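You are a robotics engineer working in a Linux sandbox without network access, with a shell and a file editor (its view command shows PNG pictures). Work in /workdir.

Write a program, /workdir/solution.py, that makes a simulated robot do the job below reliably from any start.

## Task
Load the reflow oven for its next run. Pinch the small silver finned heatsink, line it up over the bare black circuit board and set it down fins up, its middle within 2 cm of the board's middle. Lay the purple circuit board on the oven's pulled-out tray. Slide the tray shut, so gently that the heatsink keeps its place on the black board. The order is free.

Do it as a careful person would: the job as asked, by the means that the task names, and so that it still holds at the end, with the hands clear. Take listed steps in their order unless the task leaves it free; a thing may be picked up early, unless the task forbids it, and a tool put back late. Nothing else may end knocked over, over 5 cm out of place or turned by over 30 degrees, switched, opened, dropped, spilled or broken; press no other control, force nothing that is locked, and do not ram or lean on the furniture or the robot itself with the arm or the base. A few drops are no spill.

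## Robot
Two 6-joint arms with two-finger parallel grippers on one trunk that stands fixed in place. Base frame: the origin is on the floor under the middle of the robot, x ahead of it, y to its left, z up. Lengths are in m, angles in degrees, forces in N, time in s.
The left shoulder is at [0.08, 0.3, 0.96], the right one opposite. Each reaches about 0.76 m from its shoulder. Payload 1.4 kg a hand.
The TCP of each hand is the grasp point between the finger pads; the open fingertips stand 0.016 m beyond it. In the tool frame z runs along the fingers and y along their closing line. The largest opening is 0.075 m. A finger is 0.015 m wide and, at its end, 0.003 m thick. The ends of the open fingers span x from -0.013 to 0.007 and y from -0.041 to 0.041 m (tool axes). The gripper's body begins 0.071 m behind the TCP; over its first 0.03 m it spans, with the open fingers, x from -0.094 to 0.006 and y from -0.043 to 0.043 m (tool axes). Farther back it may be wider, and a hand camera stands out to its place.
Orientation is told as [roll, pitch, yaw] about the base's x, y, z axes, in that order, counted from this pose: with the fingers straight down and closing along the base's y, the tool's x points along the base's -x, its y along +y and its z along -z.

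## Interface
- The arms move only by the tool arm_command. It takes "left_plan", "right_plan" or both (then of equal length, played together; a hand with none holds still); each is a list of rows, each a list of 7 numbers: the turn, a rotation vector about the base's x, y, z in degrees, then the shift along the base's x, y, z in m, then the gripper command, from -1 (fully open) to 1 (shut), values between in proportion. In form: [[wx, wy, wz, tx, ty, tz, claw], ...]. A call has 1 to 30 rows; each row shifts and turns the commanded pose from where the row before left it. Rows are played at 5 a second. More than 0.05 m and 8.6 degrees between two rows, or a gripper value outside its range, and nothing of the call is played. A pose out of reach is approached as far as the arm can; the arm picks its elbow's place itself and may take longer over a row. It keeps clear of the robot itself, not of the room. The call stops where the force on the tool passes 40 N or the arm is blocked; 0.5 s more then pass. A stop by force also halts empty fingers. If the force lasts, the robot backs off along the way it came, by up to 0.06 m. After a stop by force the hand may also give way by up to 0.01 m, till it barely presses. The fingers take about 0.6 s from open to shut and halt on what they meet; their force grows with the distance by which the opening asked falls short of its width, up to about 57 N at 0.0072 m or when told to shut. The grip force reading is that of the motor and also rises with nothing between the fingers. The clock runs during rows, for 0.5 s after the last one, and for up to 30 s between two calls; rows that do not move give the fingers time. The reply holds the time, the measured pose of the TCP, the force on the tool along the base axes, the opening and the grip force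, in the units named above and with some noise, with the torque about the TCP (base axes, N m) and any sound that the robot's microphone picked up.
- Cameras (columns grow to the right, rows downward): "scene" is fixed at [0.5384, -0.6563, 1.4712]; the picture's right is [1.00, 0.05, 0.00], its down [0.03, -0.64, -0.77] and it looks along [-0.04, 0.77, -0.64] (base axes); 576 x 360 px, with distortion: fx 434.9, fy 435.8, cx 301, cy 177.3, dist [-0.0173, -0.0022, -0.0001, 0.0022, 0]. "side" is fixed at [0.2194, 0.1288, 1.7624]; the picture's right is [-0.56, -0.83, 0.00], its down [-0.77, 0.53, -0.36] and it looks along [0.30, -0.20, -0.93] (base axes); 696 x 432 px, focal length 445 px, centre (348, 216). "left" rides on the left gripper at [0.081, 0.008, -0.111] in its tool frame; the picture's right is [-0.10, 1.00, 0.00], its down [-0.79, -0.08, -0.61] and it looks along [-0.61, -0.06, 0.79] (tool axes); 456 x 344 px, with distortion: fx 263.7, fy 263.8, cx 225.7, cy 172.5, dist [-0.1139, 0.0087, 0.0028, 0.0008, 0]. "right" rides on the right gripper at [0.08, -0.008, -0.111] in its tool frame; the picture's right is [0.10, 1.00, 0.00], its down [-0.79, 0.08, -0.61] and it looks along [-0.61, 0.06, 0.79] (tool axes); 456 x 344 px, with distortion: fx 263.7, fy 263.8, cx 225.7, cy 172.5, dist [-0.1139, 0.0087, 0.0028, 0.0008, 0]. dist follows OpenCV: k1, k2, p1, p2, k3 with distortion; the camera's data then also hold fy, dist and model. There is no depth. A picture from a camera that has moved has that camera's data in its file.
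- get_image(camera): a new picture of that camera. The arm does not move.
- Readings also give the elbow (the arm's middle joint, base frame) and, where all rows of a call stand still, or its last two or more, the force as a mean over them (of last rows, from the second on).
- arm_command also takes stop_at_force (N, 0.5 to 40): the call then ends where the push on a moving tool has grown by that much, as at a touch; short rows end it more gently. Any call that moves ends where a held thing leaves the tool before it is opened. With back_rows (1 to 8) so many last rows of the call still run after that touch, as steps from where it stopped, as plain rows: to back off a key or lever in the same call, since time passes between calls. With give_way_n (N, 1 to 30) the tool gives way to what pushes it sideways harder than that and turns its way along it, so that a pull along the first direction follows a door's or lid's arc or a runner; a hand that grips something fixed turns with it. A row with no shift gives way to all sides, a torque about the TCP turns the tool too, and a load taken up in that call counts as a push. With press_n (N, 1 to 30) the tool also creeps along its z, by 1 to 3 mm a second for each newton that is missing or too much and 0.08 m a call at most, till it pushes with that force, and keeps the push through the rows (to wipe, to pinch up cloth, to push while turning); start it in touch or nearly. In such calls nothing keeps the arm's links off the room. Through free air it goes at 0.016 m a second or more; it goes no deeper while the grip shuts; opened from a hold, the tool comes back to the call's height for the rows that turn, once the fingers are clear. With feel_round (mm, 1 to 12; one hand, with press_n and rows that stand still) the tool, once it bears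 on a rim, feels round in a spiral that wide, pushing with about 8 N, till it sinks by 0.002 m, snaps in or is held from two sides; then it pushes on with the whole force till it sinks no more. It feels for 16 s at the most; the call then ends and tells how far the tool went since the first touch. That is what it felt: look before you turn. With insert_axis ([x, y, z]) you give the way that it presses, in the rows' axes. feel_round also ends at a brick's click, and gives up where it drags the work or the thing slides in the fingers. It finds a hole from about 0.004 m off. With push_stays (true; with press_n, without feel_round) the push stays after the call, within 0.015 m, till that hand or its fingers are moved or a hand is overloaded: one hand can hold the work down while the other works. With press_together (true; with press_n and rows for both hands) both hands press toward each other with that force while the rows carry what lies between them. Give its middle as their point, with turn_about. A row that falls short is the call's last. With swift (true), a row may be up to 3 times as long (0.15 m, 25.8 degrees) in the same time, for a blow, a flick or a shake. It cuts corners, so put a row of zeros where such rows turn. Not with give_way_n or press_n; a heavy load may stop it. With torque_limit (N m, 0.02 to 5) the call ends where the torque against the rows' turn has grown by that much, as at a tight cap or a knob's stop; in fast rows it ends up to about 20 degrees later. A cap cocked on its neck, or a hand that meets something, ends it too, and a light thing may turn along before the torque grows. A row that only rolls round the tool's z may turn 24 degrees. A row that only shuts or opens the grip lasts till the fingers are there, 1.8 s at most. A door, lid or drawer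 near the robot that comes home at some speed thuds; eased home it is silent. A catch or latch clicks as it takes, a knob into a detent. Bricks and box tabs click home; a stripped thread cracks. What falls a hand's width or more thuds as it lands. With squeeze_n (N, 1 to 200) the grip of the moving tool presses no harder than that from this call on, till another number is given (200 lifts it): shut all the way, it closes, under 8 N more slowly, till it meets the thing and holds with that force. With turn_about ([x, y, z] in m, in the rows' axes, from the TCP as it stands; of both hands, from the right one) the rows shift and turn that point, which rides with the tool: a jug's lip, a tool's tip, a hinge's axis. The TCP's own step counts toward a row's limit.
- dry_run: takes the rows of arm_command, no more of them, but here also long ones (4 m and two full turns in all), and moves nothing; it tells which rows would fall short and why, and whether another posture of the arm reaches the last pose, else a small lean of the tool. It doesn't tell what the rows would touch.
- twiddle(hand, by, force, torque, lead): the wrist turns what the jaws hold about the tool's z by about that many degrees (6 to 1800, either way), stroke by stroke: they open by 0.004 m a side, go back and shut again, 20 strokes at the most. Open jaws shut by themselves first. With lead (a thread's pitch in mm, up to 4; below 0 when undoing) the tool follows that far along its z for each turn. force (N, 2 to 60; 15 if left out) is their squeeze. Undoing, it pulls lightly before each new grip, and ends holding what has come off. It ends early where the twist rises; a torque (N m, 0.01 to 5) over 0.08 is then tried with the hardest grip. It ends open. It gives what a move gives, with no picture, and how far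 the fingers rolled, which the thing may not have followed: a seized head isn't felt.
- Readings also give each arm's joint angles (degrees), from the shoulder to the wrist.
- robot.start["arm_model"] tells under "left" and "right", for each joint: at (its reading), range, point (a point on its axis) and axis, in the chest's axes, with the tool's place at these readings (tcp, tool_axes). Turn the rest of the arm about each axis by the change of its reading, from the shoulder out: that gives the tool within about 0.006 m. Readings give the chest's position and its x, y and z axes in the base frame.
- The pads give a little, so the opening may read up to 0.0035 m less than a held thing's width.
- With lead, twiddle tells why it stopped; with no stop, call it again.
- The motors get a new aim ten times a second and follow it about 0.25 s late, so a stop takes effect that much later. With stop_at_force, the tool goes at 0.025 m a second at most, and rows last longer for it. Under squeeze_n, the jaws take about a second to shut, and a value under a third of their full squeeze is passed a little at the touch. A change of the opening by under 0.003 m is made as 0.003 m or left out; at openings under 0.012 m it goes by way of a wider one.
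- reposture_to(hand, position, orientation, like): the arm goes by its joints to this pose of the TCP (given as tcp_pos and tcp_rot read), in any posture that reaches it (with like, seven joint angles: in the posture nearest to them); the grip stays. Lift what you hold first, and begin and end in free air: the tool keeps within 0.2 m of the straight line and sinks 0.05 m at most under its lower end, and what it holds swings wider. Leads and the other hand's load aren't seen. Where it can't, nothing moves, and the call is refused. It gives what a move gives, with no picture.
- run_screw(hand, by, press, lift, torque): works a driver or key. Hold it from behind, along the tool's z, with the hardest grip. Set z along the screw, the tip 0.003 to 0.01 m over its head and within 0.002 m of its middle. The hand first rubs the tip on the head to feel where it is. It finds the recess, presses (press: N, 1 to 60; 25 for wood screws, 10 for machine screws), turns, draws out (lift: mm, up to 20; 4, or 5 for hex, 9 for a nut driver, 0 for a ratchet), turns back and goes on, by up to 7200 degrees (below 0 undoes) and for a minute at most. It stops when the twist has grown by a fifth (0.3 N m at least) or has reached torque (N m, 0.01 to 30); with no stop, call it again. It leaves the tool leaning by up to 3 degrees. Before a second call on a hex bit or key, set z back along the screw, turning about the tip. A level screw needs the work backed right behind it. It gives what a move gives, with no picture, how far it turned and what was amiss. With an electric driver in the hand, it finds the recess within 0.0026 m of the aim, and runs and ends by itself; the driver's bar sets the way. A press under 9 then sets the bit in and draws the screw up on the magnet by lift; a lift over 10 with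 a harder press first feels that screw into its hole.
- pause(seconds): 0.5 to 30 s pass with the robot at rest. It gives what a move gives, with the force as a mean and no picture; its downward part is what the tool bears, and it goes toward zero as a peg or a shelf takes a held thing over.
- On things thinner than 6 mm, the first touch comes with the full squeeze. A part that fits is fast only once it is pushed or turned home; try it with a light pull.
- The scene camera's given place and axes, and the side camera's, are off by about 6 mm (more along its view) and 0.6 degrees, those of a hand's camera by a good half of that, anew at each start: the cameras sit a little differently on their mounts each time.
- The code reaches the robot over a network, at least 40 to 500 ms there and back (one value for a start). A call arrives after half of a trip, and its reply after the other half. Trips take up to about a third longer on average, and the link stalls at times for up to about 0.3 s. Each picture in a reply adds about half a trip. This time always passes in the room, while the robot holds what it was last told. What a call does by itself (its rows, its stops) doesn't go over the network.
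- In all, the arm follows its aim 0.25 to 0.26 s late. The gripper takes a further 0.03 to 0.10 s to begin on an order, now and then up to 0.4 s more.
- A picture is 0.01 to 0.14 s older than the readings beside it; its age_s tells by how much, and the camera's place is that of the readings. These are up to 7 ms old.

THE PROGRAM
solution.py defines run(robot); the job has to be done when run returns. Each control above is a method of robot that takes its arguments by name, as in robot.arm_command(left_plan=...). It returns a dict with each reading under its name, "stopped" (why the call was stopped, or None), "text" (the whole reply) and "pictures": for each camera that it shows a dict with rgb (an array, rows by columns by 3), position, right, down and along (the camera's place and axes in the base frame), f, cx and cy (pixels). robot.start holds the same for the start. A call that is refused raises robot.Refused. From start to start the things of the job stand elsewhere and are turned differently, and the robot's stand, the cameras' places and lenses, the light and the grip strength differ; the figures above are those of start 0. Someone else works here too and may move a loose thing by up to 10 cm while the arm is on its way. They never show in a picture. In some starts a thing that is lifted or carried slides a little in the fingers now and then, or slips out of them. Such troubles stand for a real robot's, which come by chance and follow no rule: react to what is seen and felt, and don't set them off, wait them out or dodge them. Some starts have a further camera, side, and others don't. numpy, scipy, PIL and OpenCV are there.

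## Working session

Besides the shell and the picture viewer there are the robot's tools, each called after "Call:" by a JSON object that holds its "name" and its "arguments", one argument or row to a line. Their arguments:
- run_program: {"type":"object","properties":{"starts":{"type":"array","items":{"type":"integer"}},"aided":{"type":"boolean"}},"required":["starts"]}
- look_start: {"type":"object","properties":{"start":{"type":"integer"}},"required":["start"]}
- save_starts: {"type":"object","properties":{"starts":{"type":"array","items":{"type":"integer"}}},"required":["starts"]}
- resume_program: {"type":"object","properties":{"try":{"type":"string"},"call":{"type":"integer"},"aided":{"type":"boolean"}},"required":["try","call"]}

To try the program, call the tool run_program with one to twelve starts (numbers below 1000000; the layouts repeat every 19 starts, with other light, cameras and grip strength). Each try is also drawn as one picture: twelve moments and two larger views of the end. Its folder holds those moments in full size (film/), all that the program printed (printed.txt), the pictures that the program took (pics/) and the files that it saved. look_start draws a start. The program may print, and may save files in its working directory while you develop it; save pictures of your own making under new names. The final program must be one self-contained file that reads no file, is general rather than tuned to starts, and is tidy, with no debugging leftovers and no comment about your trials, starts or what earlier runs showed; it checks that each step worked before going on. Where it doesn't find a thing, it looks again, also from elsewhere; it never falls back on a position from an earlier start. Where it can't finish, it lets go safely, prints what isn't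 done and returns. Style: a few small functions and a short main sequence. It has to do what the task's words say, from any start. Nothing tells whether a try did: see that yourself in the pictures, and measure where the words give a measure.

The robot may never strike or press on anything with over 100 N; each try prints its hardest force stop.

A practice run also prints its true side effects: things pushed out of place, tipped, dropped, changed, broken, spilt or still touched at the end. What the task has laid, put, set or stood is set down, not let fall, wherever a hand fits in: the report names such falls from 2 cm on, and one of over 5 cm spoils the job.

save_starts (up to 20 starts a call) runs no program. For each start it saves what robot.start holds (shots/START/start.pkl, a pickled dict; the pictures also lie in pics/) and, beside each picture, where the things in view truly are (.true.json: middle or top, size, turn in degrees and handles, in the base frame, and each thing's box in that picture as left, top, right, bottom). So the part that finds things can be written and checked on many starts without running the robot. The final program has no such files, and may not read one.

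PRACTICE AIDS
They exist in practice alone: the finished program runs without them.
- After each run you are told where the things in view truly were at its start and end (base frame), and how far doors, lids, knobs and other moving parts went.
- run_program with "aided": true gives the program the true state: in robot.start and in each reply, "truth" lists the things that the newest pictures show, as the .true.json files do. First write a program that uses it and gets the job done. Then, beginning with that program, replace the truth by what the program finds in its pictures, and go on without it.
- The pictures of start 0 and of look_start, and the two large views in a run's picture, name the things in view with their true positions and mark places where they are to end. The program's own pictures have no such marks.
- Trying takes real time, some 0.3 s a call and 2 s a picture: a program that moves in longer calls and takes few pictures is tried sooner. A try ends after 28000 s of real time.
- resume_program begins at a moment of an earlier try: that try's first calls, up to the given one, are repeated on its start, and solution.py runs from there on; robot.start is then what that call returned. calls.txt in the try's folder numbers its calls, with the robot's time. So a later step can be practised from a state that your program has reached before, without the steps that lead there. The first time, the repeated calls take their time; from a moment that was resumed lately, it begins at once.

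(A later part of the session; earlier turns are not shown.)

Call:
{"name": "resume_program", "arguments": {
  "try": "012_start51",
  "call": 21,
  "aided": true
}}

```text
start 51: the program ran to its end; ended at 187 s after 107 calls; force stops 0; side effects: none; picture: runs/026_start51/film.png
truly, at the start (base frame, m): heatsink middle [0.513, -0.324, 0.861], turned -30.0 degrees; bare bus board middle [0.677, 0.024, 0.887], turned -117.0 degrees; lighting board middle [0.604, 0.242, 0.857], turned -59.0 degrees; reflow oven tray top [0.64, 0.05, 0.886], turned -90.0 degrees; reflow oven drawer middle [0.595, 0.05, 0.899], slid to 0.2 (shut 0.0, open 0.2); stencil printer lid middle [0.653, 0.47, 0.884], turned to -0.0 degrees (shut 0.0, open 100.0); stencil squeegee middle [0.669, 0.54, 0.913], slid to 0.0 (shut 0.0, open 0.14); inspection microscope save button middle [0.705, -0.39, 0.883], slid to -0.0 (shut 0.0, open 0.003); silicone mat middle [0.57, -0.88, 0.852], turned -90.0 degrees
truly, at the end (base frame, m): heatsink middle [0.513, -0.324, 0.861], turned -30.0 degrees; bare bus board middle [0.677, 0.024, 0.887], turned -117.0 degrees; lighting board middle [0.599, 0.203, 0.857], turned -65.0 degrees; reflow oven tray top [0.64, 0.05, 0.886], turned -90.0 degrees; reflow oven drawer middle [0.595, 0.05, 0.899], slid to 0.2 (shut 0.0, open 0.2); stencil printer lid middle [0.653, 0.47, 0.884], turned to -0.0 degrees (shut 0.0, open 100.0); reflow oven start button middle [0.736, 0.0, 1.022], slid to -0.0 (shut 0.0, open 0.003); stencil squeegee middle [0.669, 0.54, 0.913], slid to 0.0 (shut 0.0, open 0.14); reflow oven power switch middle [0.734, -0.07, 1.022], turned to -7.0 degrees (shut -7.0, open 7.0); reflow oven middle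 [0.89, 0.05, 0.955], turned -90.0 degrees; crimper lever middle [0.603, -0.6, 1.033], turned to -38.0 degrees (shut -38.0, open 2.0)
truly, parts that move: reflow oven drawer slides from 0 (shut) to 200 (open) mm: 200 at the start, 200 to 200 on the way, 200 at the end; stencil printer lid turns from 0 (shut) to 100 (open) degrees: -0 at the start, -0 to -0 on the way, -0 at the end; stencil squeegee slides from 0 (shut) to 140 (open) mm: 0 at the start, 0 to 0 on the way, 0 at the end; inspection microscope save button slides from 0 (shut) to 3 (open) mm: -0 at the start, -0 to -0 on the way, -0 at the end; crimper lever turns from -38 (shut) to 2 (open) degrees: -38 at the start, -38 to -38 on the way, -38 at the end; reflow oven start button slides from 0 (shut) to 3 (open) mm: -0 at the start, -0 to -0 on the way, -0 at the end; reflow oven power switch turns from -7 (shut) to 7 (open) degrees: -7 at the start, -7 to -7 on the way, -7 at the end
Hook true [-41 128 857][-58]
Transfer true [-41 153 857][-65]
2, in approach
    if not isinstance(t, Tug): raise RuntimeError("free")
                               ^^^^^^^^^^^^^^^^^^^^^^^^^^
RuntimeError: free

calls 105 cpu 31
```

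```bash
cd /workdir/dev && ls && cat mk.sh && wc -l p*.py && cat p1_model.py
```

```text
calls.py
cam.py
cam2.py
chk.py
core0.py
dist.py
dry.py
e1.py
e2.py
e3.py
ed.py
ev.py
feas.py
fitbox.py
fs.py
held.py
herr.py
inhand.py
kin.py
lib.py
log.pkl
mc.pkl
mc.py
mc2.py
mc3.py
mc4.py
mk.sh
mq.py
notes.txt
p1_model.py
p2_vision.py
p3_robot.py
p4_task.py
p9_debug.py
patches.py
pre_fric.py
pre_probe.py
pre_resume.py
pre_shut.py
pre_side.py
pre_stop.py
pre_under.py
push.py
r1.py
r2.py
rect.py
reg.py
replay.py
rig.py
rshow.py
show.py
slide.py
sol.py
sol008.py
sol012.py
sol013.py
sol016.py
sol017.py
sumry.py
t1.py
t2.py
tm.py
tp.py
tri.py
tv.py
ut.py
ut2.py
#!/bin/bash
cd /workdir/dev
cat p1_model.py p2_vision.py p3_robot.py p4_task.py > sol.py
if [ "$1" = final ]; then cp sol.py ../solution.py; else cat sol.py p9_debug.py > ../solution.py; fi
if [ "$1" = noside ]; then echo "HIDE_SIDE = True" >> ../solution.py; fi
python -c "import ast;ast.parse(open('/workdir/solution.py').read())"
  195 p1_model.py
  335 p2_vision.py
  274 p3_robot.py
  578 p4_task.py
   87 p9_debug.py
   14 patches.py
   27 pre_fric.py
   25 pre_probe.py
   14 pre_resume.py
   13 pre_shut.py
    9 pre_side.py
   14 pre_stop.py
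   18 pre_under.py
   14 push.py
 1617 total
"""Loads the reflow oven: heatsink onto the black board, purple board onto the tray, tray shut.

Work is done in the cell frame: its origin is on the floor under the middle of the pulled-out tray,
x runs into the oven, y to the left and z up. A hand pose is [x, y, z, yaw, pitch, roll]: pitch
leans the fingers forward from straight down, roll tilts their closing line. A part lies at a place
[x, y, z of its foot, yaw].
"""
import copy
import itertools
from contextlib import suppress
from dataclasses import dataclass, field

import cv2
import numpy as np
from scipy import ndimage
from scipy.spatial.transform import Rotation

# ---------------------------------------------------------------- the cell and the robot

BENCH_Z, TRAY_Z, BOARD_THICKNESS, TRAVEL = 0.85, 0.886, 0.0016, 0.2

# Tints weigh a picture's red, green, blue and roughness; a thing outweighs its surroundings in its tint.
WHITE, DARK, BROWN, BLUE = (1, 0, 0, 0), (-1, 0, 0, 0), (1, 0, -1, 0), (-1, 0, 1, 0)
PURPLE, GREEN, YELLOW = (1, -1.4, 0.4, 0), (-0.7, 1.4, -0.7, 0), (1, 0.4, -1, 0)
GOLD, FINNED = (0.6, 0.6, -0.4, 0), (0.6, 0, -0.45, 1.5)

# Boxes as (low corner, high corner, tint).
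BENCH = ((-0.2, -0.8, 0.82), (0.5, 0.8, BENCH_Z), BLUE)
PANEL = ((-0.116, -0.167, 0.863), (-0.1025, 0.167, 0.969), WHITE)
TRAY = ((-0.103, -0.15, 0.882), (0.102, 0.15, TRAY_Z), BROWN)
UNDER_RIM = ((-0.103, -0.15, BENCH_Z), (0.102, 0.15, TRAY_Z), BROWN)
UNDER_TRAY = ((-0.103, -0.13, BENCH_Z), (0.102, 0.13, TRAY_Z), BROWN)
HANDLE = ((-0.158, -0.07, 0.894), (-0.116, 0.07, 0.906), DARK)
WINDOW = ((-0.1165, -0.069, 0.932), (-0.116, 0.069, 0.959), DARK)
OVEN_FRONT = [
    ((0.0995, -0.16, 0.981), (0.10, 0.16, 1.0545), DARK),       # fascia
    ((0.099, 0.003, 1.006), (0.10, 0.136, 1.038), DARK),        # display
    ((0.0995, -0.158, 0.884), (0.10, 0.158, 0.962), DARK),      # mouth
]
LANDMARKS = [
    ((0.10, -0.1695, 0.858), (0.40, 0.1695, 1.06), WHITE),      # oven
    ((0.0405, -0.469, 0.855), (0.279, -0.291, 0.88), WHITE),    # microscope base
    ((-0.08, 0.301, 0.857), (0.12, 0.539, 0.871), WHITE),       # stencil printer base
    BENCH,
]
KEEP_OUT = [
    ((0.082, -0.135, 1.005), (0.10, -0.035, 1.04)),             # oven controls
    ((0.06, -0.455, 0.88), (0.09, -0.30, 0.895)),               # microscope controls
    ((0.11, -0.43, 0.95), (0.28, -0.33, 1.18)),                 # microscope head
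    ((-0.095, 0.325, 0.87), (0.12, 0.515, 0.90)),               # stencil frame
    ((-0.04, 0.465, 0.90), (0.08, 0.515, 0.94)),                # squeegee
    ((-0.11, -0.70, 0.85), (0.15, -0.59, 0.875)),               # crimper base
    ((0.04, -0.68, 0.85), (0.15, -0.51, 0.91)),                 # crimper feed
    ((-0.04, -0.675, 0.88), (0.15, -0.625, 1.05)),              # crimper head
    ((-0.17, -0.67, 1.0), (-0.04, -0.63, 1.16)),                # crimper lever
]
TRUNK = ((-0.1, -0.42, 0.78), (0.175, 0.42, 0.87))              # in the base frame
UPPER_ARM, FOREARM, WRIST_LINK = 0.264, 0.252, 0.074
WRIST = np.array([-0.044, 0.0, -0.166])                         # in the tool frame
EYE = np.array([0.08, 0.0, -0.111])                             # the hand's camera
EYE_AXES = np.array([[0, 0.79, -0.61], [1, 0, 0], [0, 0.61, 0.79]])     # across, away from the fingers, along
PINCH = np.array([-0.003, 0.0, 0.008])                          # where the pads take a low thing
FINGERS_DOWN = np.diag([-1.0, 1.0, -1.0])
MAX_OPENING = 0.075
FIXED_CAMERAS = ("scene", "side")

# Covariances of a pose's error, as [shift, turn in radians].
CAMERA_DOUBT = np.diag([0.008] * 3 + [0.01] * 3) ** 2
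FIRST_DOUBT = np.diag([0.012] * 3 + [0.05] * 3) ** 2            # a hand before its first look
LEAST_DOUBT = np.diag([0.002] * 3 + [0.008] * 3) ** 2
DRIFT = np.diag([0.007] * 3 + [0.04] * 3) ** 2                  # what a metre of travel adds
RANDOM = np.random.default_rng(0)


def grid(*axes):
    return np.array(list(itertools.product(*axes)), float)


def turn_z(points, degrees):
    """Turns points about the vertical; the angles broadcast against the points."""
    points = np.asarray(points, float)
    c, s = np.cos(np.radians(degrees)), np.sin(np.radians(degrees))
    x, y, z = points[..., 0], points[..., 1], points[..., 2]
    return np.stack(np.broadcast_arrays(c * x - s * y, s * x + c * y, z), -1)


def wrap(degrees):
    return (degrees + 180) % 360 - 180


def tool_axes(poses):
    """Rotation matrices whose columns are the tool's x, y and z."""
    angles = poses[..., [3, 5, 4]].reshape(-1, 3) * [1, 1, -1]
    turns = Rotation.from_euler("ZXY", angles, degrees=True).as_matrix()
    return turns.reshape(poses.shape[:-1] + (3, 3)) @ FINGERS_DOWN


def optimise(cost, low, high, first, rounds, seeds=()):
    """Evolutionary search within bounds; returns the cheapest parameters and their cost."""
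    low, high = np.array(low, float), np.array(high, float)
    tries = np.clip(np.vstack([RANDOM.uniform(low, high, (first, len(low))), *seeds]), low, high)
    values, brood = cost(tries), max(first // 4, 40)
    for spread in np.geomspace(0.2, 0.015, rounds):
        keep = np.argsort(values)[:max(brood // 8, 6)]
        steps = RANDOM.normal(0, spread, (brood, len(low))) * (RANDOM.random((brood, len(low))) < 0.6)
        young = np.clip(tries[RANDOM.choice(keep, brood)] + steps * (high - low), low, high)
        tries, values = np.vstack([tries[keep], young]), np.r_[values[keep], cost(young)]
    return tries[values.argmin()], values.min()


def risk(gaps, scale=0.006):
    """The cost of a set of clearances: 1 for each that is nil, fading as it grows."""
    return (np.exp(-np.maximum(gaps, 0) / scale) + 10 * np.maximum(-gaps, 0) / scale).sum(-1)


def box_distance(points, boxes):
    """Signed distance from each point to the nearest box, up to 0.1 m."""
    coords = np.moveaxis(points, -1, 0).astype(np.float32, order="C")
    nearest = np.full(points.shape[:-1], 0.1, np.float32)
    least, most = coords.reshape(3, -1).min(1) - 0.1, coords.reshape(3, -1).max(1) + 0.1
    for low, high, *_ in boxes:
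        if (low > most).any() or (high < least).any():
            continue
        x, y, z = (np.maximum(float(a) - c, c - float(b)) for c, a, b in zip(coords, low, high))
        inside = np.minimum(np.maximum(np.maximum(x, y), z), 0)
        outside = np.sqrt(np.maximum(x, 0) ** 2 + np.maximum(y, 0) ** 2 + np.maximum(z, 0) ** 2)
        nearest = np.minimum(nearest, inside + outside)
    return nearest


def hand_balls(side, opening):
    """The hand as balls [x, y, z, radius] in the tool frame, less the very tips of the fingers."""
    housing = np.array([0.0895, 0.009 * side, -0.1225])
    balls = [(*housing, 0.014)]
    balls += [(*housing + turn_z(EYE_AXES @ corner, 6 * side), 0.001) for corner in grid(*[(-0.0095, 0.0095)] * 3)]
    balls += [(x, 0.008 * side, -0.121, 0.006) for x in np.arange(-0.01, 0.08, 0.012)]
    balls += [(-0.044, 0, z, 0.032) for z in (-0.115, -0.14, -0.165, -0.19)]
    balls += [(x, y, z, 0) for x, y, z in grid((-0.094, 0.006), np.linspace(-0.045, 0.045, 5), (-0.06, -0.09))]
    balls += [(x, y, -0.09, 0) for x, y in grid((-0.07, -0.044, -0.02), (-0.045, 0.045))]
    for z, front, thickness in ((0.003, -0.02, 0.008), (-0.012, -0.04, 0.015), (-0.027, -0.065, 0.021),
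                                (-0.042, -0.088, 0.027), (-0.06, -0.088, 0.03)):
        for x, sign in grid(np.linspace(front, 0.007, int(-front / 0.02) + 1), (-1, 0, 1)):
            balls.append((x, sign * (opening / 2 + thickness), z, 0))
    return np.array(balls)


def hand_hulls(opening):
    """Convex sets of tool-frame points that together cover the hand."""
    finger = [(0.007, 0.016, 0.003), (-0.013, 0.016, 0.003), (0.007, -0.04, 0.03), (-0.088, -0.04, 0.022),
              (0.007, -0.06, 0.032), (-0.088, -0.06, 0.022)]
    hulls = [np.array([(x, sign * (opening / 2 + out), z) for x, z, thickness in finger for out in (0, thickness)])
             for sign in (-1, 1)]
    return hulls + [grid((-0.094, 0.003), (-0.045, 0.045), (-0.069, -0.101))]


def fingertips(opening):
    return grid((-0.005, 0.007), (-opening / 2 - 0.003, opening / 2 + 0.003), (0.016,))


def finger_gaps(points, poses, opening):
    """For each pose and point: how far it lies outside the pads' outline, before a pad, and behind a finger's back."""
    x, y, z = np.moveaxis((points - poses[..., None, :3]) @ tool_axes(poses), -1, 0).astype(np.float32, order="C")
    back, between = 0.016 - z, opening / 2 - abs(y)
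    outline = np.max([-back, x - 0.007, -0.73 * (x + 0.004) - 0.68 * back], 0)
    return np.array([outline, between, -0.94 * (between + 0.003) - 0.34 * back.clip(0)])


def arm_posture(side, tcp, axes):
    """For base-frame tool poses: the reserve of reach (m; below 0 is out of reach) and the arm's balls."""
    def dot(a, b):
        return (a * b).sum(-1)

    up = np.array([0.0, 0.0, 1.0])
    column = np.array([0.06, 0.3 * side, 0.96])
    wrist = tcp + axes @ WRIST
    ahead = (wrist - column) * [1, 1, 0]
    ahead /= np.linalg.norm(ahead, axis=-1, keepdims=True)
    across = np.cross(up, ahead)
    sideways = dot(axes[..., 2], across)
    link = axes[..., 2] - sideways[..., None] * across
    link /= np.linalg.norm(link, axis=-1, keepdims=True) + 1e-9
    motor = np.cross(link, across)
    knuckle, shoulder = wrist - WRIST_LINK * link, column + 0.02 * ahead
    out, rise = dot(knuckle - shoulder, ahead), (knuckle - shoulder)[..., 2]
    span = np.hypot(out, rise)
    bend = np.arccos(np.clip((span ** 2 - UPPER_ARM ** 2 - FOREARM ** 2) / (2 * UPPER_ARM * FOREARM), -1, 1))
    lean = np.arctan2(out, rise) - np.arctan2(FOREARM * np.sin(bend), UPPER_ARM + FOREARM * np.cos(bend))
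    elbow = shoulder + UPPER_ARM * (np.sin(lean)[..., None] * ahead + np.cos(lean)[..., None] * up)
    nod = wrap(np.degrees(np.arctan2(dot(link, ahead), link[..., 2]) - lean - bend) - 13.7)
    swing = np.degrees(np.arcsin(np.clip(sideways, -1, 1)))
    roll = np.degrees(np.arccos(np.clip(-dot(motor, axes[..., 0]), -1, 1)))
    joint_room = np.min([88 - abs(nod), 80 - abs(swing), 118 - roll, 150 - np.degrees(bend)], 0)
    reserve = np.minimum(UPPER_ARM + FOREARM - span, 0.0015 * joint_room)
    centres = [wrist + 0.06 * motor, wrist + 0.035 * motor, knuckle, 0.7 * knuckle + 0.3 * elbow]
    return reserve, np.stack(centres, -2), np.array([0.037, 0.04, 0.043, 0.04])
```

```bash
cd /workdir/dev && cat p4_task.py
```

```text
# ---------------------------------------------------------------- finding things

BENCH_ZONE = (-0.2, 0.1), (-0.55, 0.55)


def top_mark(box, gap, step):
    low, high, tint = box
    return mark((low[0], high[0]), (low[1], high[1]), high[2], tint, gap, step)


def find_cell(robot):
    """Finds the oven with its pulled-out tray in a fixed camera; lifts the hands out of the way if need be."""
    marks = [top_mark(box, 0.008, 0.025) for box in (PANEL, TRAY, LANDMARKS[0], LANDMARKS[2])]
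    pictures = robot.start["pictures"]
    for _ in range(3):
        views = [View(pictures[name], *camera_pose(pictures[name])) for name in FIXED_CAMERAS if name in pictures]
        origin, quality = search(views, marks, ((0.35, 0.8), (-0.35, 0.35)), 0, np.arange(-12, 13, 3.0), pitch=0.01)[0]
        if quality > 0.35:
            return Cell(robot, origin)
        rows = [[0, 0, 0, -0.005, 0, 0.02, -1]] * 4
        robot.arm_command(left_plan=rows, right_plan=rows)
        pictures = {name: robot.get_image(camera=name)["pictures"][name] for name in pictures}
    return None


def survey(cell):
    """Parks the hands, notes how far the drawer has slid in, and returns the views of all cameras."""
    for hand in cell.hands:
        hand.park()
    near = [hand.look() for hand in cell.hands]
    views = cell.look() + [view for view in near if view.registered]
    marks = [mark((-0.158, -0.146), (-0.06, 0.06), 0.9, DARK, 0.004), top_mark(PANEL, 0.004, 0.02)]
    place, quality = search(views, marks, ((0, TRAVEL), (0, 0)), 0, np.array([0, 0.5]), LANDMARKS)[0]
    if quality > 0.3 and abs(place[0] - cell.slid) > 0.005:
        cell.slid = np.clip(place[0], 0, TRAVEL)
    return views


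def sightings(cell, part, views):
    """Where on the tray or the bench the views seem to show the part, as (place, match), the best first."""
    (low, high), level = cell.tray(), TRAY_Z + (part.base.size[2] if part.base else 0)
    zones = [(np.c_[low + 0.012, high - 0.012], level)] + [(BENCH_ZONE, BENCH_Z)] * bool(part.grips)
    taken = [cell.purple] if part is not cell.purple and cell.purple.place is not None else []
    found = [(place, quality - 0.1 * part.missed(place)) for zone in zones
             for place, quality in search(views, part.marks, *zone, part.yaws, cell.fixtures())
             if all(other.distance(place[:3]) > 0.005 for other in taken)
             and box_distance(place[None, :3] + [0, 0, 0.012], LANDMARKS[:3]) > 0]
    return sorted(found, key=lambda sighting: -sighting[1])


def locate(cell, part, views):
    """Notes the part's place if the views show it clearly; tells whether they do, and the likeliest places."""
    found = sightings(cell, part, views)
    clear = bool(found) and found[0][1] >= part.clear
    if clear:
        part.place = found[0][0]
    return clear, [place for place, _ in found[:2]]


def measure(hand, part, view, lead=None):
    """Measures the part from close by, near a lead or else near its known place; tells whether it is there."""
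    near, play = (part.place, 0.003) if lead is None else (lead, 0.03)
    fixtures, (x, y, level, expected_yaw) = hand.cell.fixtures(), near
    zone = (x - 0.025, x + 0.025), (y - 0.025, y + 0.025)
    guesses = [near, search([view], part.marks, zone, level, part.yaws, fixtures)[0][0]]
    fits = [(*view.measure(part.details, guess, fixtures), guess[3]) for guess in guesses]
    middle, turn, quality, yaw = fits[0] if fits[0][2] > max(fits[1][2] - 0.1, part.proof) else fits[1]
    if quality < part.proof:
        hand.poor_views.append(view.eye)
        return False
    spot = hand.align(middle, turn, view.eye, np.array([x, y, level + part.details[0][0]]), play)
    turned = (yaw + np.degrees(turn[2]) - expected_yaw + part.period / 2) % part.period - part.period / 2
    part.place = np.r_[spot, level, expected_yaw + turned]
    return True


def confirm(hand, part):
    """Measures the part from where the hand is; gives up the step if it is not there."""
    if not measure(hand, part, hand.look()):
        part.misses.append(part.place)
        raise Setback(f"the {part.name} is not where it seemed to be")


def in_sight(points):
    """Tool-frame points as the hand's camera sees them: tangents across, and away from the fingers."""
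    local = (points - EYE) @ EYE_AXES
    return local[..., :2] / np.maximum(local[..., 2:], 1e-3)


def viewpoint(hand, points, near, weight=4, abeam=(0, 0, 0)):
    """A pose, not far from a given one, from which the hand's camera looks down on the points; and its cost.

    The line of sight is best square to the direction abeam.
    """
    target, held = points.mean(0), in_sight(np.vstack([hand.load, [0, 0, 0]]))

    def cost(free):
        poses = np.c_[free, np.zeros(len(free))]
        axes = tool_axes(poses)
        eyes = poses[:, :3] + axes @ EYE
        seen = in_sight((points - poses[:, None, :3]) @ axes)
        lost = (((seen > held.min(0) - 0.04) & (seen < held.max(0) + 0.04)).all(-1)
                | (abs(seen - (0, 0.33)) > (0.7, 0.23)).any(-1)
                | hidden(points + 0 * eyes[:, None], eyes[:, None] - (0, 0, 0.01), hand.cell.fixtures()))
        span = np.linalg.norm(target - eyes, axis=1)
        depression = np.degrees(np.arcsin((eyes[:, 2] - target[2]) / span))
        tried = sum(np.exp(-((eyes - eye) ** 2).sum(1) / 0.05 ** 2) for eye in hand.poor_views)
        return (3 * risk(hand.gaps(poses, hand.opening), 0.009) + 4 * lost.mean(1) + 2 * tried
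                + (((seen.mean(1) - (0, 0.3)) / (0.5, 0.3)) ** 2).sum(1) + (np.maximum(42 - depression, 0) / 15) ** 2
                + (15 * (span - 0.2)) ** 2 + 4 * ((target - eyes) @ abeam / span) ** 2 + weight * stride(poses - near)
                + 25 * (poses[:, 2] - TRAY_Z - 0.05).clip(0) * bool(len(hand.load)))

    low, high = np.r_[target + [-0.3, -0.3, 0.05], -110, 0], np.r_[target + [0.1, 0.3, 0.3], 110, 60]
    best, least = optimise(cost, low, high, 1200, 14, [near[:5] + [0, 0, 0.03, 0, -10]])
    return np.r_[best, 0], least


def bring(hand, pose):
    """Takes one hand to a pose, with the other out of its way."""
    for other in hand.cell.hands:
        if other is not hand:
            other.park()
    hand.travel(pose)


def close_look(cell, part, place):
    """Looks at a place with the better placed hand; returns that hand and its view."""
    points = place[:3] + grid((-0.035, 0, 0.035), (-0.035, 0, 0.035), (0.01,))
    abeam = turn_z(part.grain, place[3])
    options = [(*viewpoint(hand, points, hand.pose, 0.5, abeam), hand) for hand in cell.hands]
    pose, _, hand = min(options, key=lambda option: option[1])
    bring(hand, pose)
    return hand, hand.look()


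def find(cell, part, views):
    """Finds the part in the given views; looks from close by if they leave doubt, or if it may be on its base."""
    clear, leads = locate(cell, part, views)
    if clear and (part.base is None or part.place[2] < TRAY_Z):
        return
    leads = [part.place] * 2 * (part.place is not None) + leads
    spots = [(0, y, TRAY_Z, 0) for y in (-0.07, 0.07)]
    if part.grips:
        spots += [(x, y, BENCH_Z, 0) for x, y in grid((-0.13, -0.02), (-0.4, -0.24, 0.24, 0.4))]
        spots += [(-0.01, y, BENCH_Z, 0) for y in (-0.14, 0.14)]
    leads += sorted(np.array(spots), key=lambda spot: sum(np.linalg.norm(spot[:2] - lead[:2]) for lead in leads))
    for count, lead in enumerate(leads):
        hand, view = close_look(cell, part, lead)
        hints = sightings(cell, part, [view])[:2]
        if any(measure(hand, part, view, place) for place in [lead] + [place for place, _ in hints]):
            return
        for place, quality in hints[:1]:
            fresh = all(np.linalg.norm(place[:3] - other[:3]) > 0.02 for other in leads[:count + 1])
            if fresh and quality > 0.6 * part.clear and len(leads) < 20:
                leads.insert(count + 1, place)
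    raise Setback(f"the {part.name} is nowhere to be seen")


# ---------------------------------------------------------------- planning a transfer

def margin(cell, part, places, base):
    """How much room for error the places leave: to the middle of a base part, or else as a free spot on the tray."""
    if base is not None:
        return 0.02 - np.linalg.norm(places[..., :2] - base.place[:2], axis=-1) - 2 * (places[..., 2] < TRAY_Z)
    points, (low, high) = part.points(places, (9, 7, 1)), cell.tray()
    inside = np.minimum(points[..., :2] - low, high - points[..., :2]).min(-1)
    apart = [other.distance(points) for other in cell.parts if other is not part and other.place is not None]
    return np.min([inside, *apart], 0).min(-1) - 2 * (places[..., 2] < TRAY_Z)


@dataclass
class Transfer:
    """How a hand takes a part and sets it down, on a base part or else on a free spot of the tray.

    The settings are, for the pick: skew to the grip's heading, pinch offset, pitch, slant of the approach;
    and for setting down: x and y from the goal's middle, the hand's yaw, added pitch, roll, slant of the retreat.
    """
    hand: Hand
    part: Part
    grip: Grip
    base: Part
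    settings: np.ndarray = None
    cost: float = np.inf
    ROOM = 0.003

    def landing(self, places, offset, yaw, pitch, roll, slant):
        """The pose in which the hand holds the part at its place, and the pose above from which it gets there."""
        poses = np.stack(np.broadcast_arrays(0.0, 0.0, 0.0, wrap(yaw), pitch, roll), -1)
        axes, back = tool_axes(poses), turn_z([-1, 0, 0], places[..., 3] + self.grip.heading)
        pinch = places[..., :3] + turn_z(self.grip.point, places[..., 3]) + back * offset[..., None]
        poses[..., :2] = (pinch - axes @ PINCH)[..., :2]
        poses[..., 2] = places[..., 2] + self.grip.height - (axes[..., 2, :] @ fingertips(0).T).min(-1)
        above = poses.copy()
        above[..., :3] += 0.04 * (back * slant[..., None] + [0, 0, 1])
        return poses, above

    def pick_poses(self, settings):
        skew, offset, pitch, slant = settings.T[:4]
        place = self.part.place
        return self.landing(place, offset, place[3] + self.grip.heading + skew, pitch, 0, slant)

    def places(self, settings):
        middle = self.base.place[:3] + [0, 0, self.base.size[2]] if self.base else np.array([0, 0, TRAY_Z])
        x, y, yaw = settings.T[4:7]
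        return np.stack(np.broadcast_arrays(middle[0] + x, middle[1] + y, middle[2], yaw - self.grip.heading), -1)

    def put_poses(self, settings):
        _, offset, pitch, _, _, _, yaw, nod, roll, slant = settings.T
        return self.landing(self.places(settings), offset, yaw, pitch + nod, roll, slant)

    def gaps(self, poses, opening):
        return np.concatenate([self.hand.gaps(pose, opening, [self.part], True) for pose in poses], -1)

    def pick_cost(self, settings):
        skew, offset, pitch, slant = settings.T[:4]
        return (risk(self.gaps(self.pick_poses(settings), self.grip.opening)) + 0.3 * (skew / 15) ** 2
                + 0.15 * (offset / self.grip.play) ** 4 + 0.2 * (pitch / 50) ** 2 + 0.05 * slant)

    def put_cost(self, settings):
        places, (nod, roll, slant) = self.places(settings), settings.T[7:]
        room = margin(self.hand.cell, self.part, places, self.base)
        poses = self.put_poses(settings)
        cost = risk(self.gaps(poses, self.grip.release)) + risk(room[:, None] - 0.009)
        if self.base:       # best square to the base
            cost += 0.1 * np.sin(np.radians(2 * (places[:, 3] - self.base.place[3]))) ** 2
        return cost + 0.4 * (nod / 10) ** 2 + 0.4 * (roll / 6) ** 2 + 0.05 * slant

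    def plan(self):
        """Chooses all settings, or with the part in hand those for setting it down."""
        x, y = (0.01, 0.01) if self.base else (0.065, 0.115)
        low = np.array([-15, 0, 0, 0, -x, -y, -130, -10, -6, 0])
        high = np.array([15, 1.5 * self.grip.play, 58, 1, x, y, 130, 10, 6, 1])
        if len(self.hand.load):
            low[:4] = high[:4] = self.settings[:4]

            def cost(settings):
                return self.put_cost(settings) + 2 * stride(self.put_poses(settings)[1] - self.hand.pose)
            self.settings, _ = optimise(cost, low, high, 600, 10, [self.settings])
        else:
            self.settings, self.cost = optimise(lambda s: self.pick_cost(s) + self.put_cost(s), low, high, 600, 16)
        return self

    def can_pick(self, room=0):
        return self.gaps(self.pick_poses(self.settings), self.grip.opening).min() > room

    def can_put(self):
        room = margin(self.hand.cell, self.part, self.places(self.settings), self.base)
        return room > 0.006 and self.gaps(self.put_poses(self.settings), self.grip.release).min() > 0


class Tug(Transfer):
    """A scant pinch on whatever can be reached of the part, good only for sliding it into the open.

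    The settings are the x and y of the lowest fingertip from the part's middle, and the hand's yaw, pitch and roll.
    """
    ROOM, ROLL = 0.0005, 0

    def pick_poses(self, settings):
        poses = np.insert(settings, 2, self.grip.height, -1) + shifted(*self.part.place[:3])
        axes = tool_axes(poses)
        tips = fingertips(self.grip.opening) @ np.swapaxes(axes, -1, -2)
        poses[..., :3] -= np.take_along_axis(tips, tips[..., 2:].argmin(-2)[..., None], -2)[..., 0, :]
        above = poses.copy()
        above[..., :3] -= 0.04 * axes[..., 2]
        return poses, above

    def catch(self, poses):
        """How far the hand could fall short of these poses before the part would be squeezed out of the fingers."""
        points = self.part.ridge_points()
        outline, between, _ = finger_gaps(points, poses, self.grip.opening)
        across = tool_axes(poses)[..., 1] @ points.T
        bite = np.where(between > 0, -outline, -0.1)
        first_met = [(side * across + 0.4 * bite + 5 * bite.clip(None, 0)).argmax(-1)[..., None] for side in (-1, 1)]
        return np.take_along_axis(bite, np.concatenate(first_met, -1), -1).min(-1) + 0.1 * bite.max(-1) - 0.002

    def gaps(self, poses, opening):
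        """The least clearance of the hand, and more exactly that of the fingers from the ridges and the tray."""
        (pose, above), place = poses, self.part.place
        hand = self.hand.gaps(np.array([pose, above, pose + self.shift]), opening, [self.part, UNDER_RIM], True)
        rim = grid(np.arange(-0.1, 0.1, 0.004), np.sign(place[1]) * np.linspace(0.132, 0.15, 4), [TRAY[0][2]])
        points = np.vstack([self.part.ridge_points(), rim])
        fingers = finger_gaps(points, np.array([pose, 0.7 * pose + 0.3 * above]), opening)
        return np.stack([hand.min((0, -1)) + 0.002, fingers.max(0).min((0, -1))], -1)

    def plan(self):
        def cost(settings):
            poses = self.pick_poses(settings)
            return risk(np.c_[self.gaps(poses, self.grip.opening), self.catch(poses[0])], 0.003)

        self.shift, limits = way_out(self.hand.cell, self.part), np.array([0.08, 0.08, 130, 55, self.ROLL])
        self.settings, self.cost = optimise(cost, limits * [-1, -1, -1, 0, -1], limits, 2000, 16)
        return self

    def can_put(self):
        return self.catch(self.pick_poses(self.settings)[0]) > 0.001


class Hook(Tug):
    """The back of one open finger, set behind a ridge of the part: it reaches farther under the tray than a pinch."""
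    ROLL = 45

    def catch(self, poses):
        """How deep the finger would cut into a ridge on the first stretch of its way."""
        outline, between, behind = finger_gaps(self.part.ridge_points(), poses + self.shift / 4, self.grip.opening)
        return -np.max([outline + 0.003, between - 0.004, behind], 0).min(-1)


def way_out(cell, part):
    """The shift that takes the part into the open without leaving the bench or the tray that it lies on."""
    shifts = np.pad(turn_z([0.045, 0, 0], np.arange(0, 360, 15)), ((0, 0), (0, 3)))
    places = part.place + np.linspace(0, 1, 4)[:, None] * shifts[:, None, :4]
    if part.place[2] >= TRAY_Z:
        room = margin(cell, part, places, None)
        return shifts[(risk(room, 0.03) + risk(room)).argmin()]
    points = part.points(places, (5, 5, 1)).reshape(len(shifts), -1, 3) + [0, 0, 0.02]
    return shifts[(risk(cell.distance(points, [part]), 0.02) + risk(points[..., 0] + 0.19)).argmin()]


def choose_transfer(cell, part):
    """The safest transfer to where the part belongs; failing that, one to a place from which it can get there."""
    hands = [hand for hand in cell.hands if hand.side * part.place[1] > -0.16]
    direct = [[(Transfer, grip, goal) for grip in part.grips] for goal in dict.fromkeys([part.base, None])]
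    scant = [(kind, Grip((0, 0, 0), 0, 0, opening, 0.004, 0), None)
             for kind, opening in ((Tug, 0.028), (Tug, 0.046), (Tug, 0.064), (Hook, MAX_OPENING))]
    for ways in direct + [scant]:
        options = [kind(hand, part, grip, goal).plan() for hand in hands for kind, grip, goal in ways]
        options = [option for option in options if option.can_pick(option.ROOM) and option.can_put()]
        if options:
            return min(options, key=lambda option: option.cost)
    part.misses.append(part.place)
    raise Setback(f"no hand can get at the {part.name}")


# ---------------------------------------------------------------- the steps of the job

DOWN, UP, INWARD, OUTWARD = (0, 0, -1), (0, 0, 1), (1, 0, 0), (-1, 0, 0)


def approach(cell, part):
    """Brings open fingers over the part, checked from close by, and returns the transfer to be made."""
    unconfirmed = None
    for _ in range(4):
        transfer, planned = choose_transfer(cell, part), part.place
        hand = transfer.hand
        bring(hand, viewpoint(hand, part.points(planned), transfer.pick_poses(transfer.settings)[1])[0])
        confirm(hand, part)
        if stride(part.place - planned) > 0.03 or not transfer.can_pick():
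            continue
        seen = part.place
        hand.set_opening(transfer.grip.opening)
        hand.travel(transfer.pick_poses(transfer.settings)[1])
        if measure(hand, part, hand.look()):
            if stride(part.place - seen) < 0.025:
                return transfer
        elif unconfirmed is not None and stride(seen - unconfirmed) < 0.015:
            return transfer     # it lay still in between: the view from here is merely too flat
        unconfirmed = seen
        hand.set_opening(MAX_OPENING)
    raise Setback(f"the {part.name} does not stay where it was seen")


def lower(hand, pose, above, depth):
    """Lowers the hand from above to a pose, and up to depth beyond it unless it touches; returns what is left."""
    hand.reach(above)
    hand.move(0.6 * (pose - above), 0.05)
    strain = hand.creep(pose + shifted(0, 0, 0.005), DOWN, 0.018)
    if strain < 0.006:
        strain = hand.creep(pose - shifted(0, 0, depth), DOWN, 0.006)
    if strain > 0.004:
        hand.move(shifted(0, 0, strain), 0.05)
    return hand.tcp[2] - pose[2]


def rise(hand, height):
    hand.creep(hand.pose + shifted(0, 0, height), UP, 0.04, 0.008, 0.03)


def lift(hand, part):
    """Lifts the held part a little, draws it out from under whatever overhangs it, and lifts it clear."""
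    rise(hand, 0.008)
    shifts = grid(*[np.linspace(-0.05, 0.05, 21)] * 2, *[[0]] * 4)
    poses = hand.pose + shifts[:, None] + np.linspace(0, shifted(0, 0, 0.036), 4)
    over_edge = np.maximum(BENCH[0][0] + 0.03 - part.place[0] - shifts[:, 0], 0)
    cost = risk(hand.gaps(poses, hand.opening, [part])).sum(1) + (stride(shifts) / 0.02) ** 2 + 300 * over_edge
    part.place = part.place + shifts[cost.argmin(), :4]
    for pose in poses[cost.argmin(), [0, 2, 3]]:
        hand.reach(pose, 0.004)


def draw_out(tug):
    """Takes a scant hold of the part, slides it into the open and lets go."""
    hand, part = tug.hand, tug.part
    pose, above = tug.pick_poses(tug.settings)
    hand.reach(above, 0.002)
    hand.creep(pose, tool_axes(pose)[:, 2], 0.015)
    if not isinstance(tug, Hook):
        hand.set_opening(0, squeeze_n=20)
    hand.creep(hand.pose + tug.shift, tug.shift[:3] / stride(tug.shift), 0.035, step=0.005, speed=0.02)
    part.place = part.place + tug.shift[:4]
    hand.set_opening(tug.grip.opening)
    hand.reach(hand.pose + above - pose, 0.005)
    hand.set_opening(MAX_OPENING)


def pick(transfer):
    """Pinches the part and lifts it."""
    hand, part = transfer.hand, transfer.part
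    if lower(hand, *transfer.pick_poses(transfer.settings), 0.001) > 0.006:
        raise Setback(f"the fingers did not get down beside the {part.name}")
    hand.set_opening(0, squeeze_n=30)
    if abs(hand.opening - transfer.grip.width) > 0.005:
        raise Setback(f"the fingers closed to {hand.opening:.3f} m, not on the {part.name}")
    square = transfer.pick_poses(transfer.settings * np.r_[0, np.ones(9)])[0]
    hand.load = (part.points(part.place, (4, 3, 2)) - square[:3]) @ tool_axes(square)
    lift(hand, part)
    check_hold(transfer)


def check_hold(transfer):
    if transfer.hand.opening < transfer.grip.width - 0.006:
        transfer.hand.load = NO_LOAD
        raise Setback(f"the {transfer.part.name} slipped out of the fingers")


def set_down(transfer, pose, above):
    """Lowers the part from above till it bears, lets go and withdraws the way it came."""
    hand = transfer.hand
    if lower(hand, pose, above, 0.015) > 0.02:
        raise Setback(f"the {transfer.part.name} met something on its way down")
    check_hold(transfer)
    hand.load = NO_LOAD
    hand.set_opening(transfer.grip.release)
    rise(hand, 0.008)
    hand.reach(hand.pose + 0.8 * (above - pose), 0.005)
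    hand.set_opening(MAX_OPENING)


def carry(cell, transfer, pose):
    """Carries the part to a pose and takes bearings from the black board; tells whether it was measured."""
    hand = transfer.hand
    hand.travel(pose, [transfer.part], 0.07)
    check_hold(transfer)
    if measure(hand, cell.black, hand.look()):
        return True
    locate(cell, cell.black, cell.look())
    return False


def put(cell, transfer):
    """Carries the part to the tray, lines it up and sets it down."""
    hand, part, black = transfer.hand, transfer.part, cell.black
    for _ in range(3):
        for _ in range(2 if transfer.base else 0):
            above = transfer.put_poses(transfer.settings)[1]
            if carry(cell, transfer, viewpoint(hand, black.points(black.place), above)[0]):
                break
        if not transfer.plan().can_put():
            raise Setback(f"there is no room to set the {part.name} down")
        planned = black.place
        carry(cell, transfer, transfer.put_poses(transfer.settings)[1])
        if np.linalg.norm(black.place[:2] - planned[:2]) < 0.01:
            set_down(transfer, *transfer.put_poses(transfer.settings))
            part.place = transfer.places(transfer.settings)
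            return
    raise Setback(f"the place for the {part.name} keeps changing")


def recover(cell, transfer):
    """Puts back whatever is still held, opens the fingers and lifts the hands clear."""
    if transfer and len(transfer.hand.load):
        try:
            check_hold(transfer)
            pose, above = transfer.pick_poses(transfer.settings)
            transfer.hand.travel(above, [transfer.part], 0.07)
            set_down(transfer, pose, above)
        except Setback as setback:
            print(f"While putting it back: {setback}.")
    for hand in cell.hands:
        if len(hand.load):
            hand.creep(hand.pose - shifted(0, 0, 0.15), DOWN, 0.018)
            hand.load = NO_LOAD
        if hand.claw > -1:
            hand.set_opening(min(hand.opening + 0.02, MAX_OPENING))
            rise(hand, 0.035)
            hand.set_opening(MAX_OPENING)


def misplaced(cell, room):
    """Looks at everything afresh; returns the parts that do not lie where they belong with this much room."""
    views = survey(cell)
    find(cell, cell.purple, views)
    find(cell, cell.heatsink, views)
    covered = cell.black.place is not None and margin(cell, cell.heatsink, cell.heatsink.place, cell.black) > -0.04
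    (locate if covered else find)(cell, cell.black, views)
    return [part for part in (cell.purple, cell.heatsink) if margin(cell, part, part.place, part.base) < room]


def load_tray(cell):
    """Moves one part after the other till both are seen in place; returns those that are not."""
    transfer, parts = None, [cell.purple, cell.heatsink]
    for room in [0.005] * 8 + [0.002] * 6:
        try:
            recover(cell, transfer)
            parts = misplaced(cell, room)
            if not parts:
                break
            transfer = approach(cell, min(parts, key=lambda part: len(part.misses) // 2))
            if isinstance(transfer, Tug):
                draw_out(transfer)
            else:
                pick(transfer)
                put(cell, transfer)
        except Setback as setback:
            print(f"Looking again: {setback}.")
    with suppress(Setback):
        recover(cell, transfer)
    return parts


def push_tray(cell):
    """Pushes the panel slowly with closed fingers, and eases it home till it goes no farther."""
    hand, start = cell.hands[0], cell.slid

    def push_poses(settings, slid):
        y, z, yaw, pitch = settings.T
        poses = np.stack(np.broadcast_arrays(PANEL[0][0] + slid, y, z, yaw, pitch, 0), -1)
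        poses[..., :3] -= tool_axes(poses) @ [-0.003, 0, 0.019]
        return poses

    def cost(settings):
        total = (((settings - [0.1, 0.945, -10, 80]) / [0.05, 0.02, 30, 10]) ** 2).sum(1)
        for cell.slid in (TRAVEL, start):
            total += risk(hand.gaps(push_poses(settings, cell.slid), 0, cell.parts, True))
        return total

    settings, _ = optimise(cost, (0.085, 0.92, -40, 50), (0.14, 0.95, 20, 85), 300, 8)
    bring(hand, push_poses(settings, start - 0.04))
    hand.look()
    hand.set_opening(0, squeeze_n=10)
    hand.reach(push_poses(settings, start - 0.02))
    hand.creep(push_poses(settings, TRAVEL - 0.017), INWARD, 0.04, step=0.01, speed=0.025, leeway=0.02)
    hand.creep(push_poses(settings, TRAVEL + 0.06), INWARD, 0.005, step=0.003, speed=0.003, leeway=0.02)
    cell.slid = TRAVEL
    hand.creep(hand.pose - shifted(0.05, 0, 0), OUTWARD, 0.15, step=0.015, speed=0.03)


def shut_tray(cell):
    """Shuts the tray and checks that it is home; tells whether it is."""
    for part in cell.parts:
        part.place = None
    for _ in range(4):
        try:
            push_tray(cell)
            survey(cell)
            if cell.slid > TRAVEL - 0.005:
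                return True
        except Setback as setback:
            print(f"Trying again: {setback}.")
            with suppress(Setback):
                cell.hands[0].move(shifted(-0.04, 0, 0), 0.05)
                survey(cell)
    return False


def run(robot):
    cell = find_cell(robot)
    if cell is None:
        print("Nothing is done: the oven with its pulled-out tray was not found.")
        return
    undone = [f"the {part.name} is not in place" for part in load_tray(cell)]
    if undone or not shut_tray(cell):
        undone.append("the tray is not shut")
    for hand in cell.hands:
        with suppress(Setback):
            hand.park()
    print(f"Not done: {'; '.join(undone)}." if undone else "Done: the tray is loaded and shut.")
```

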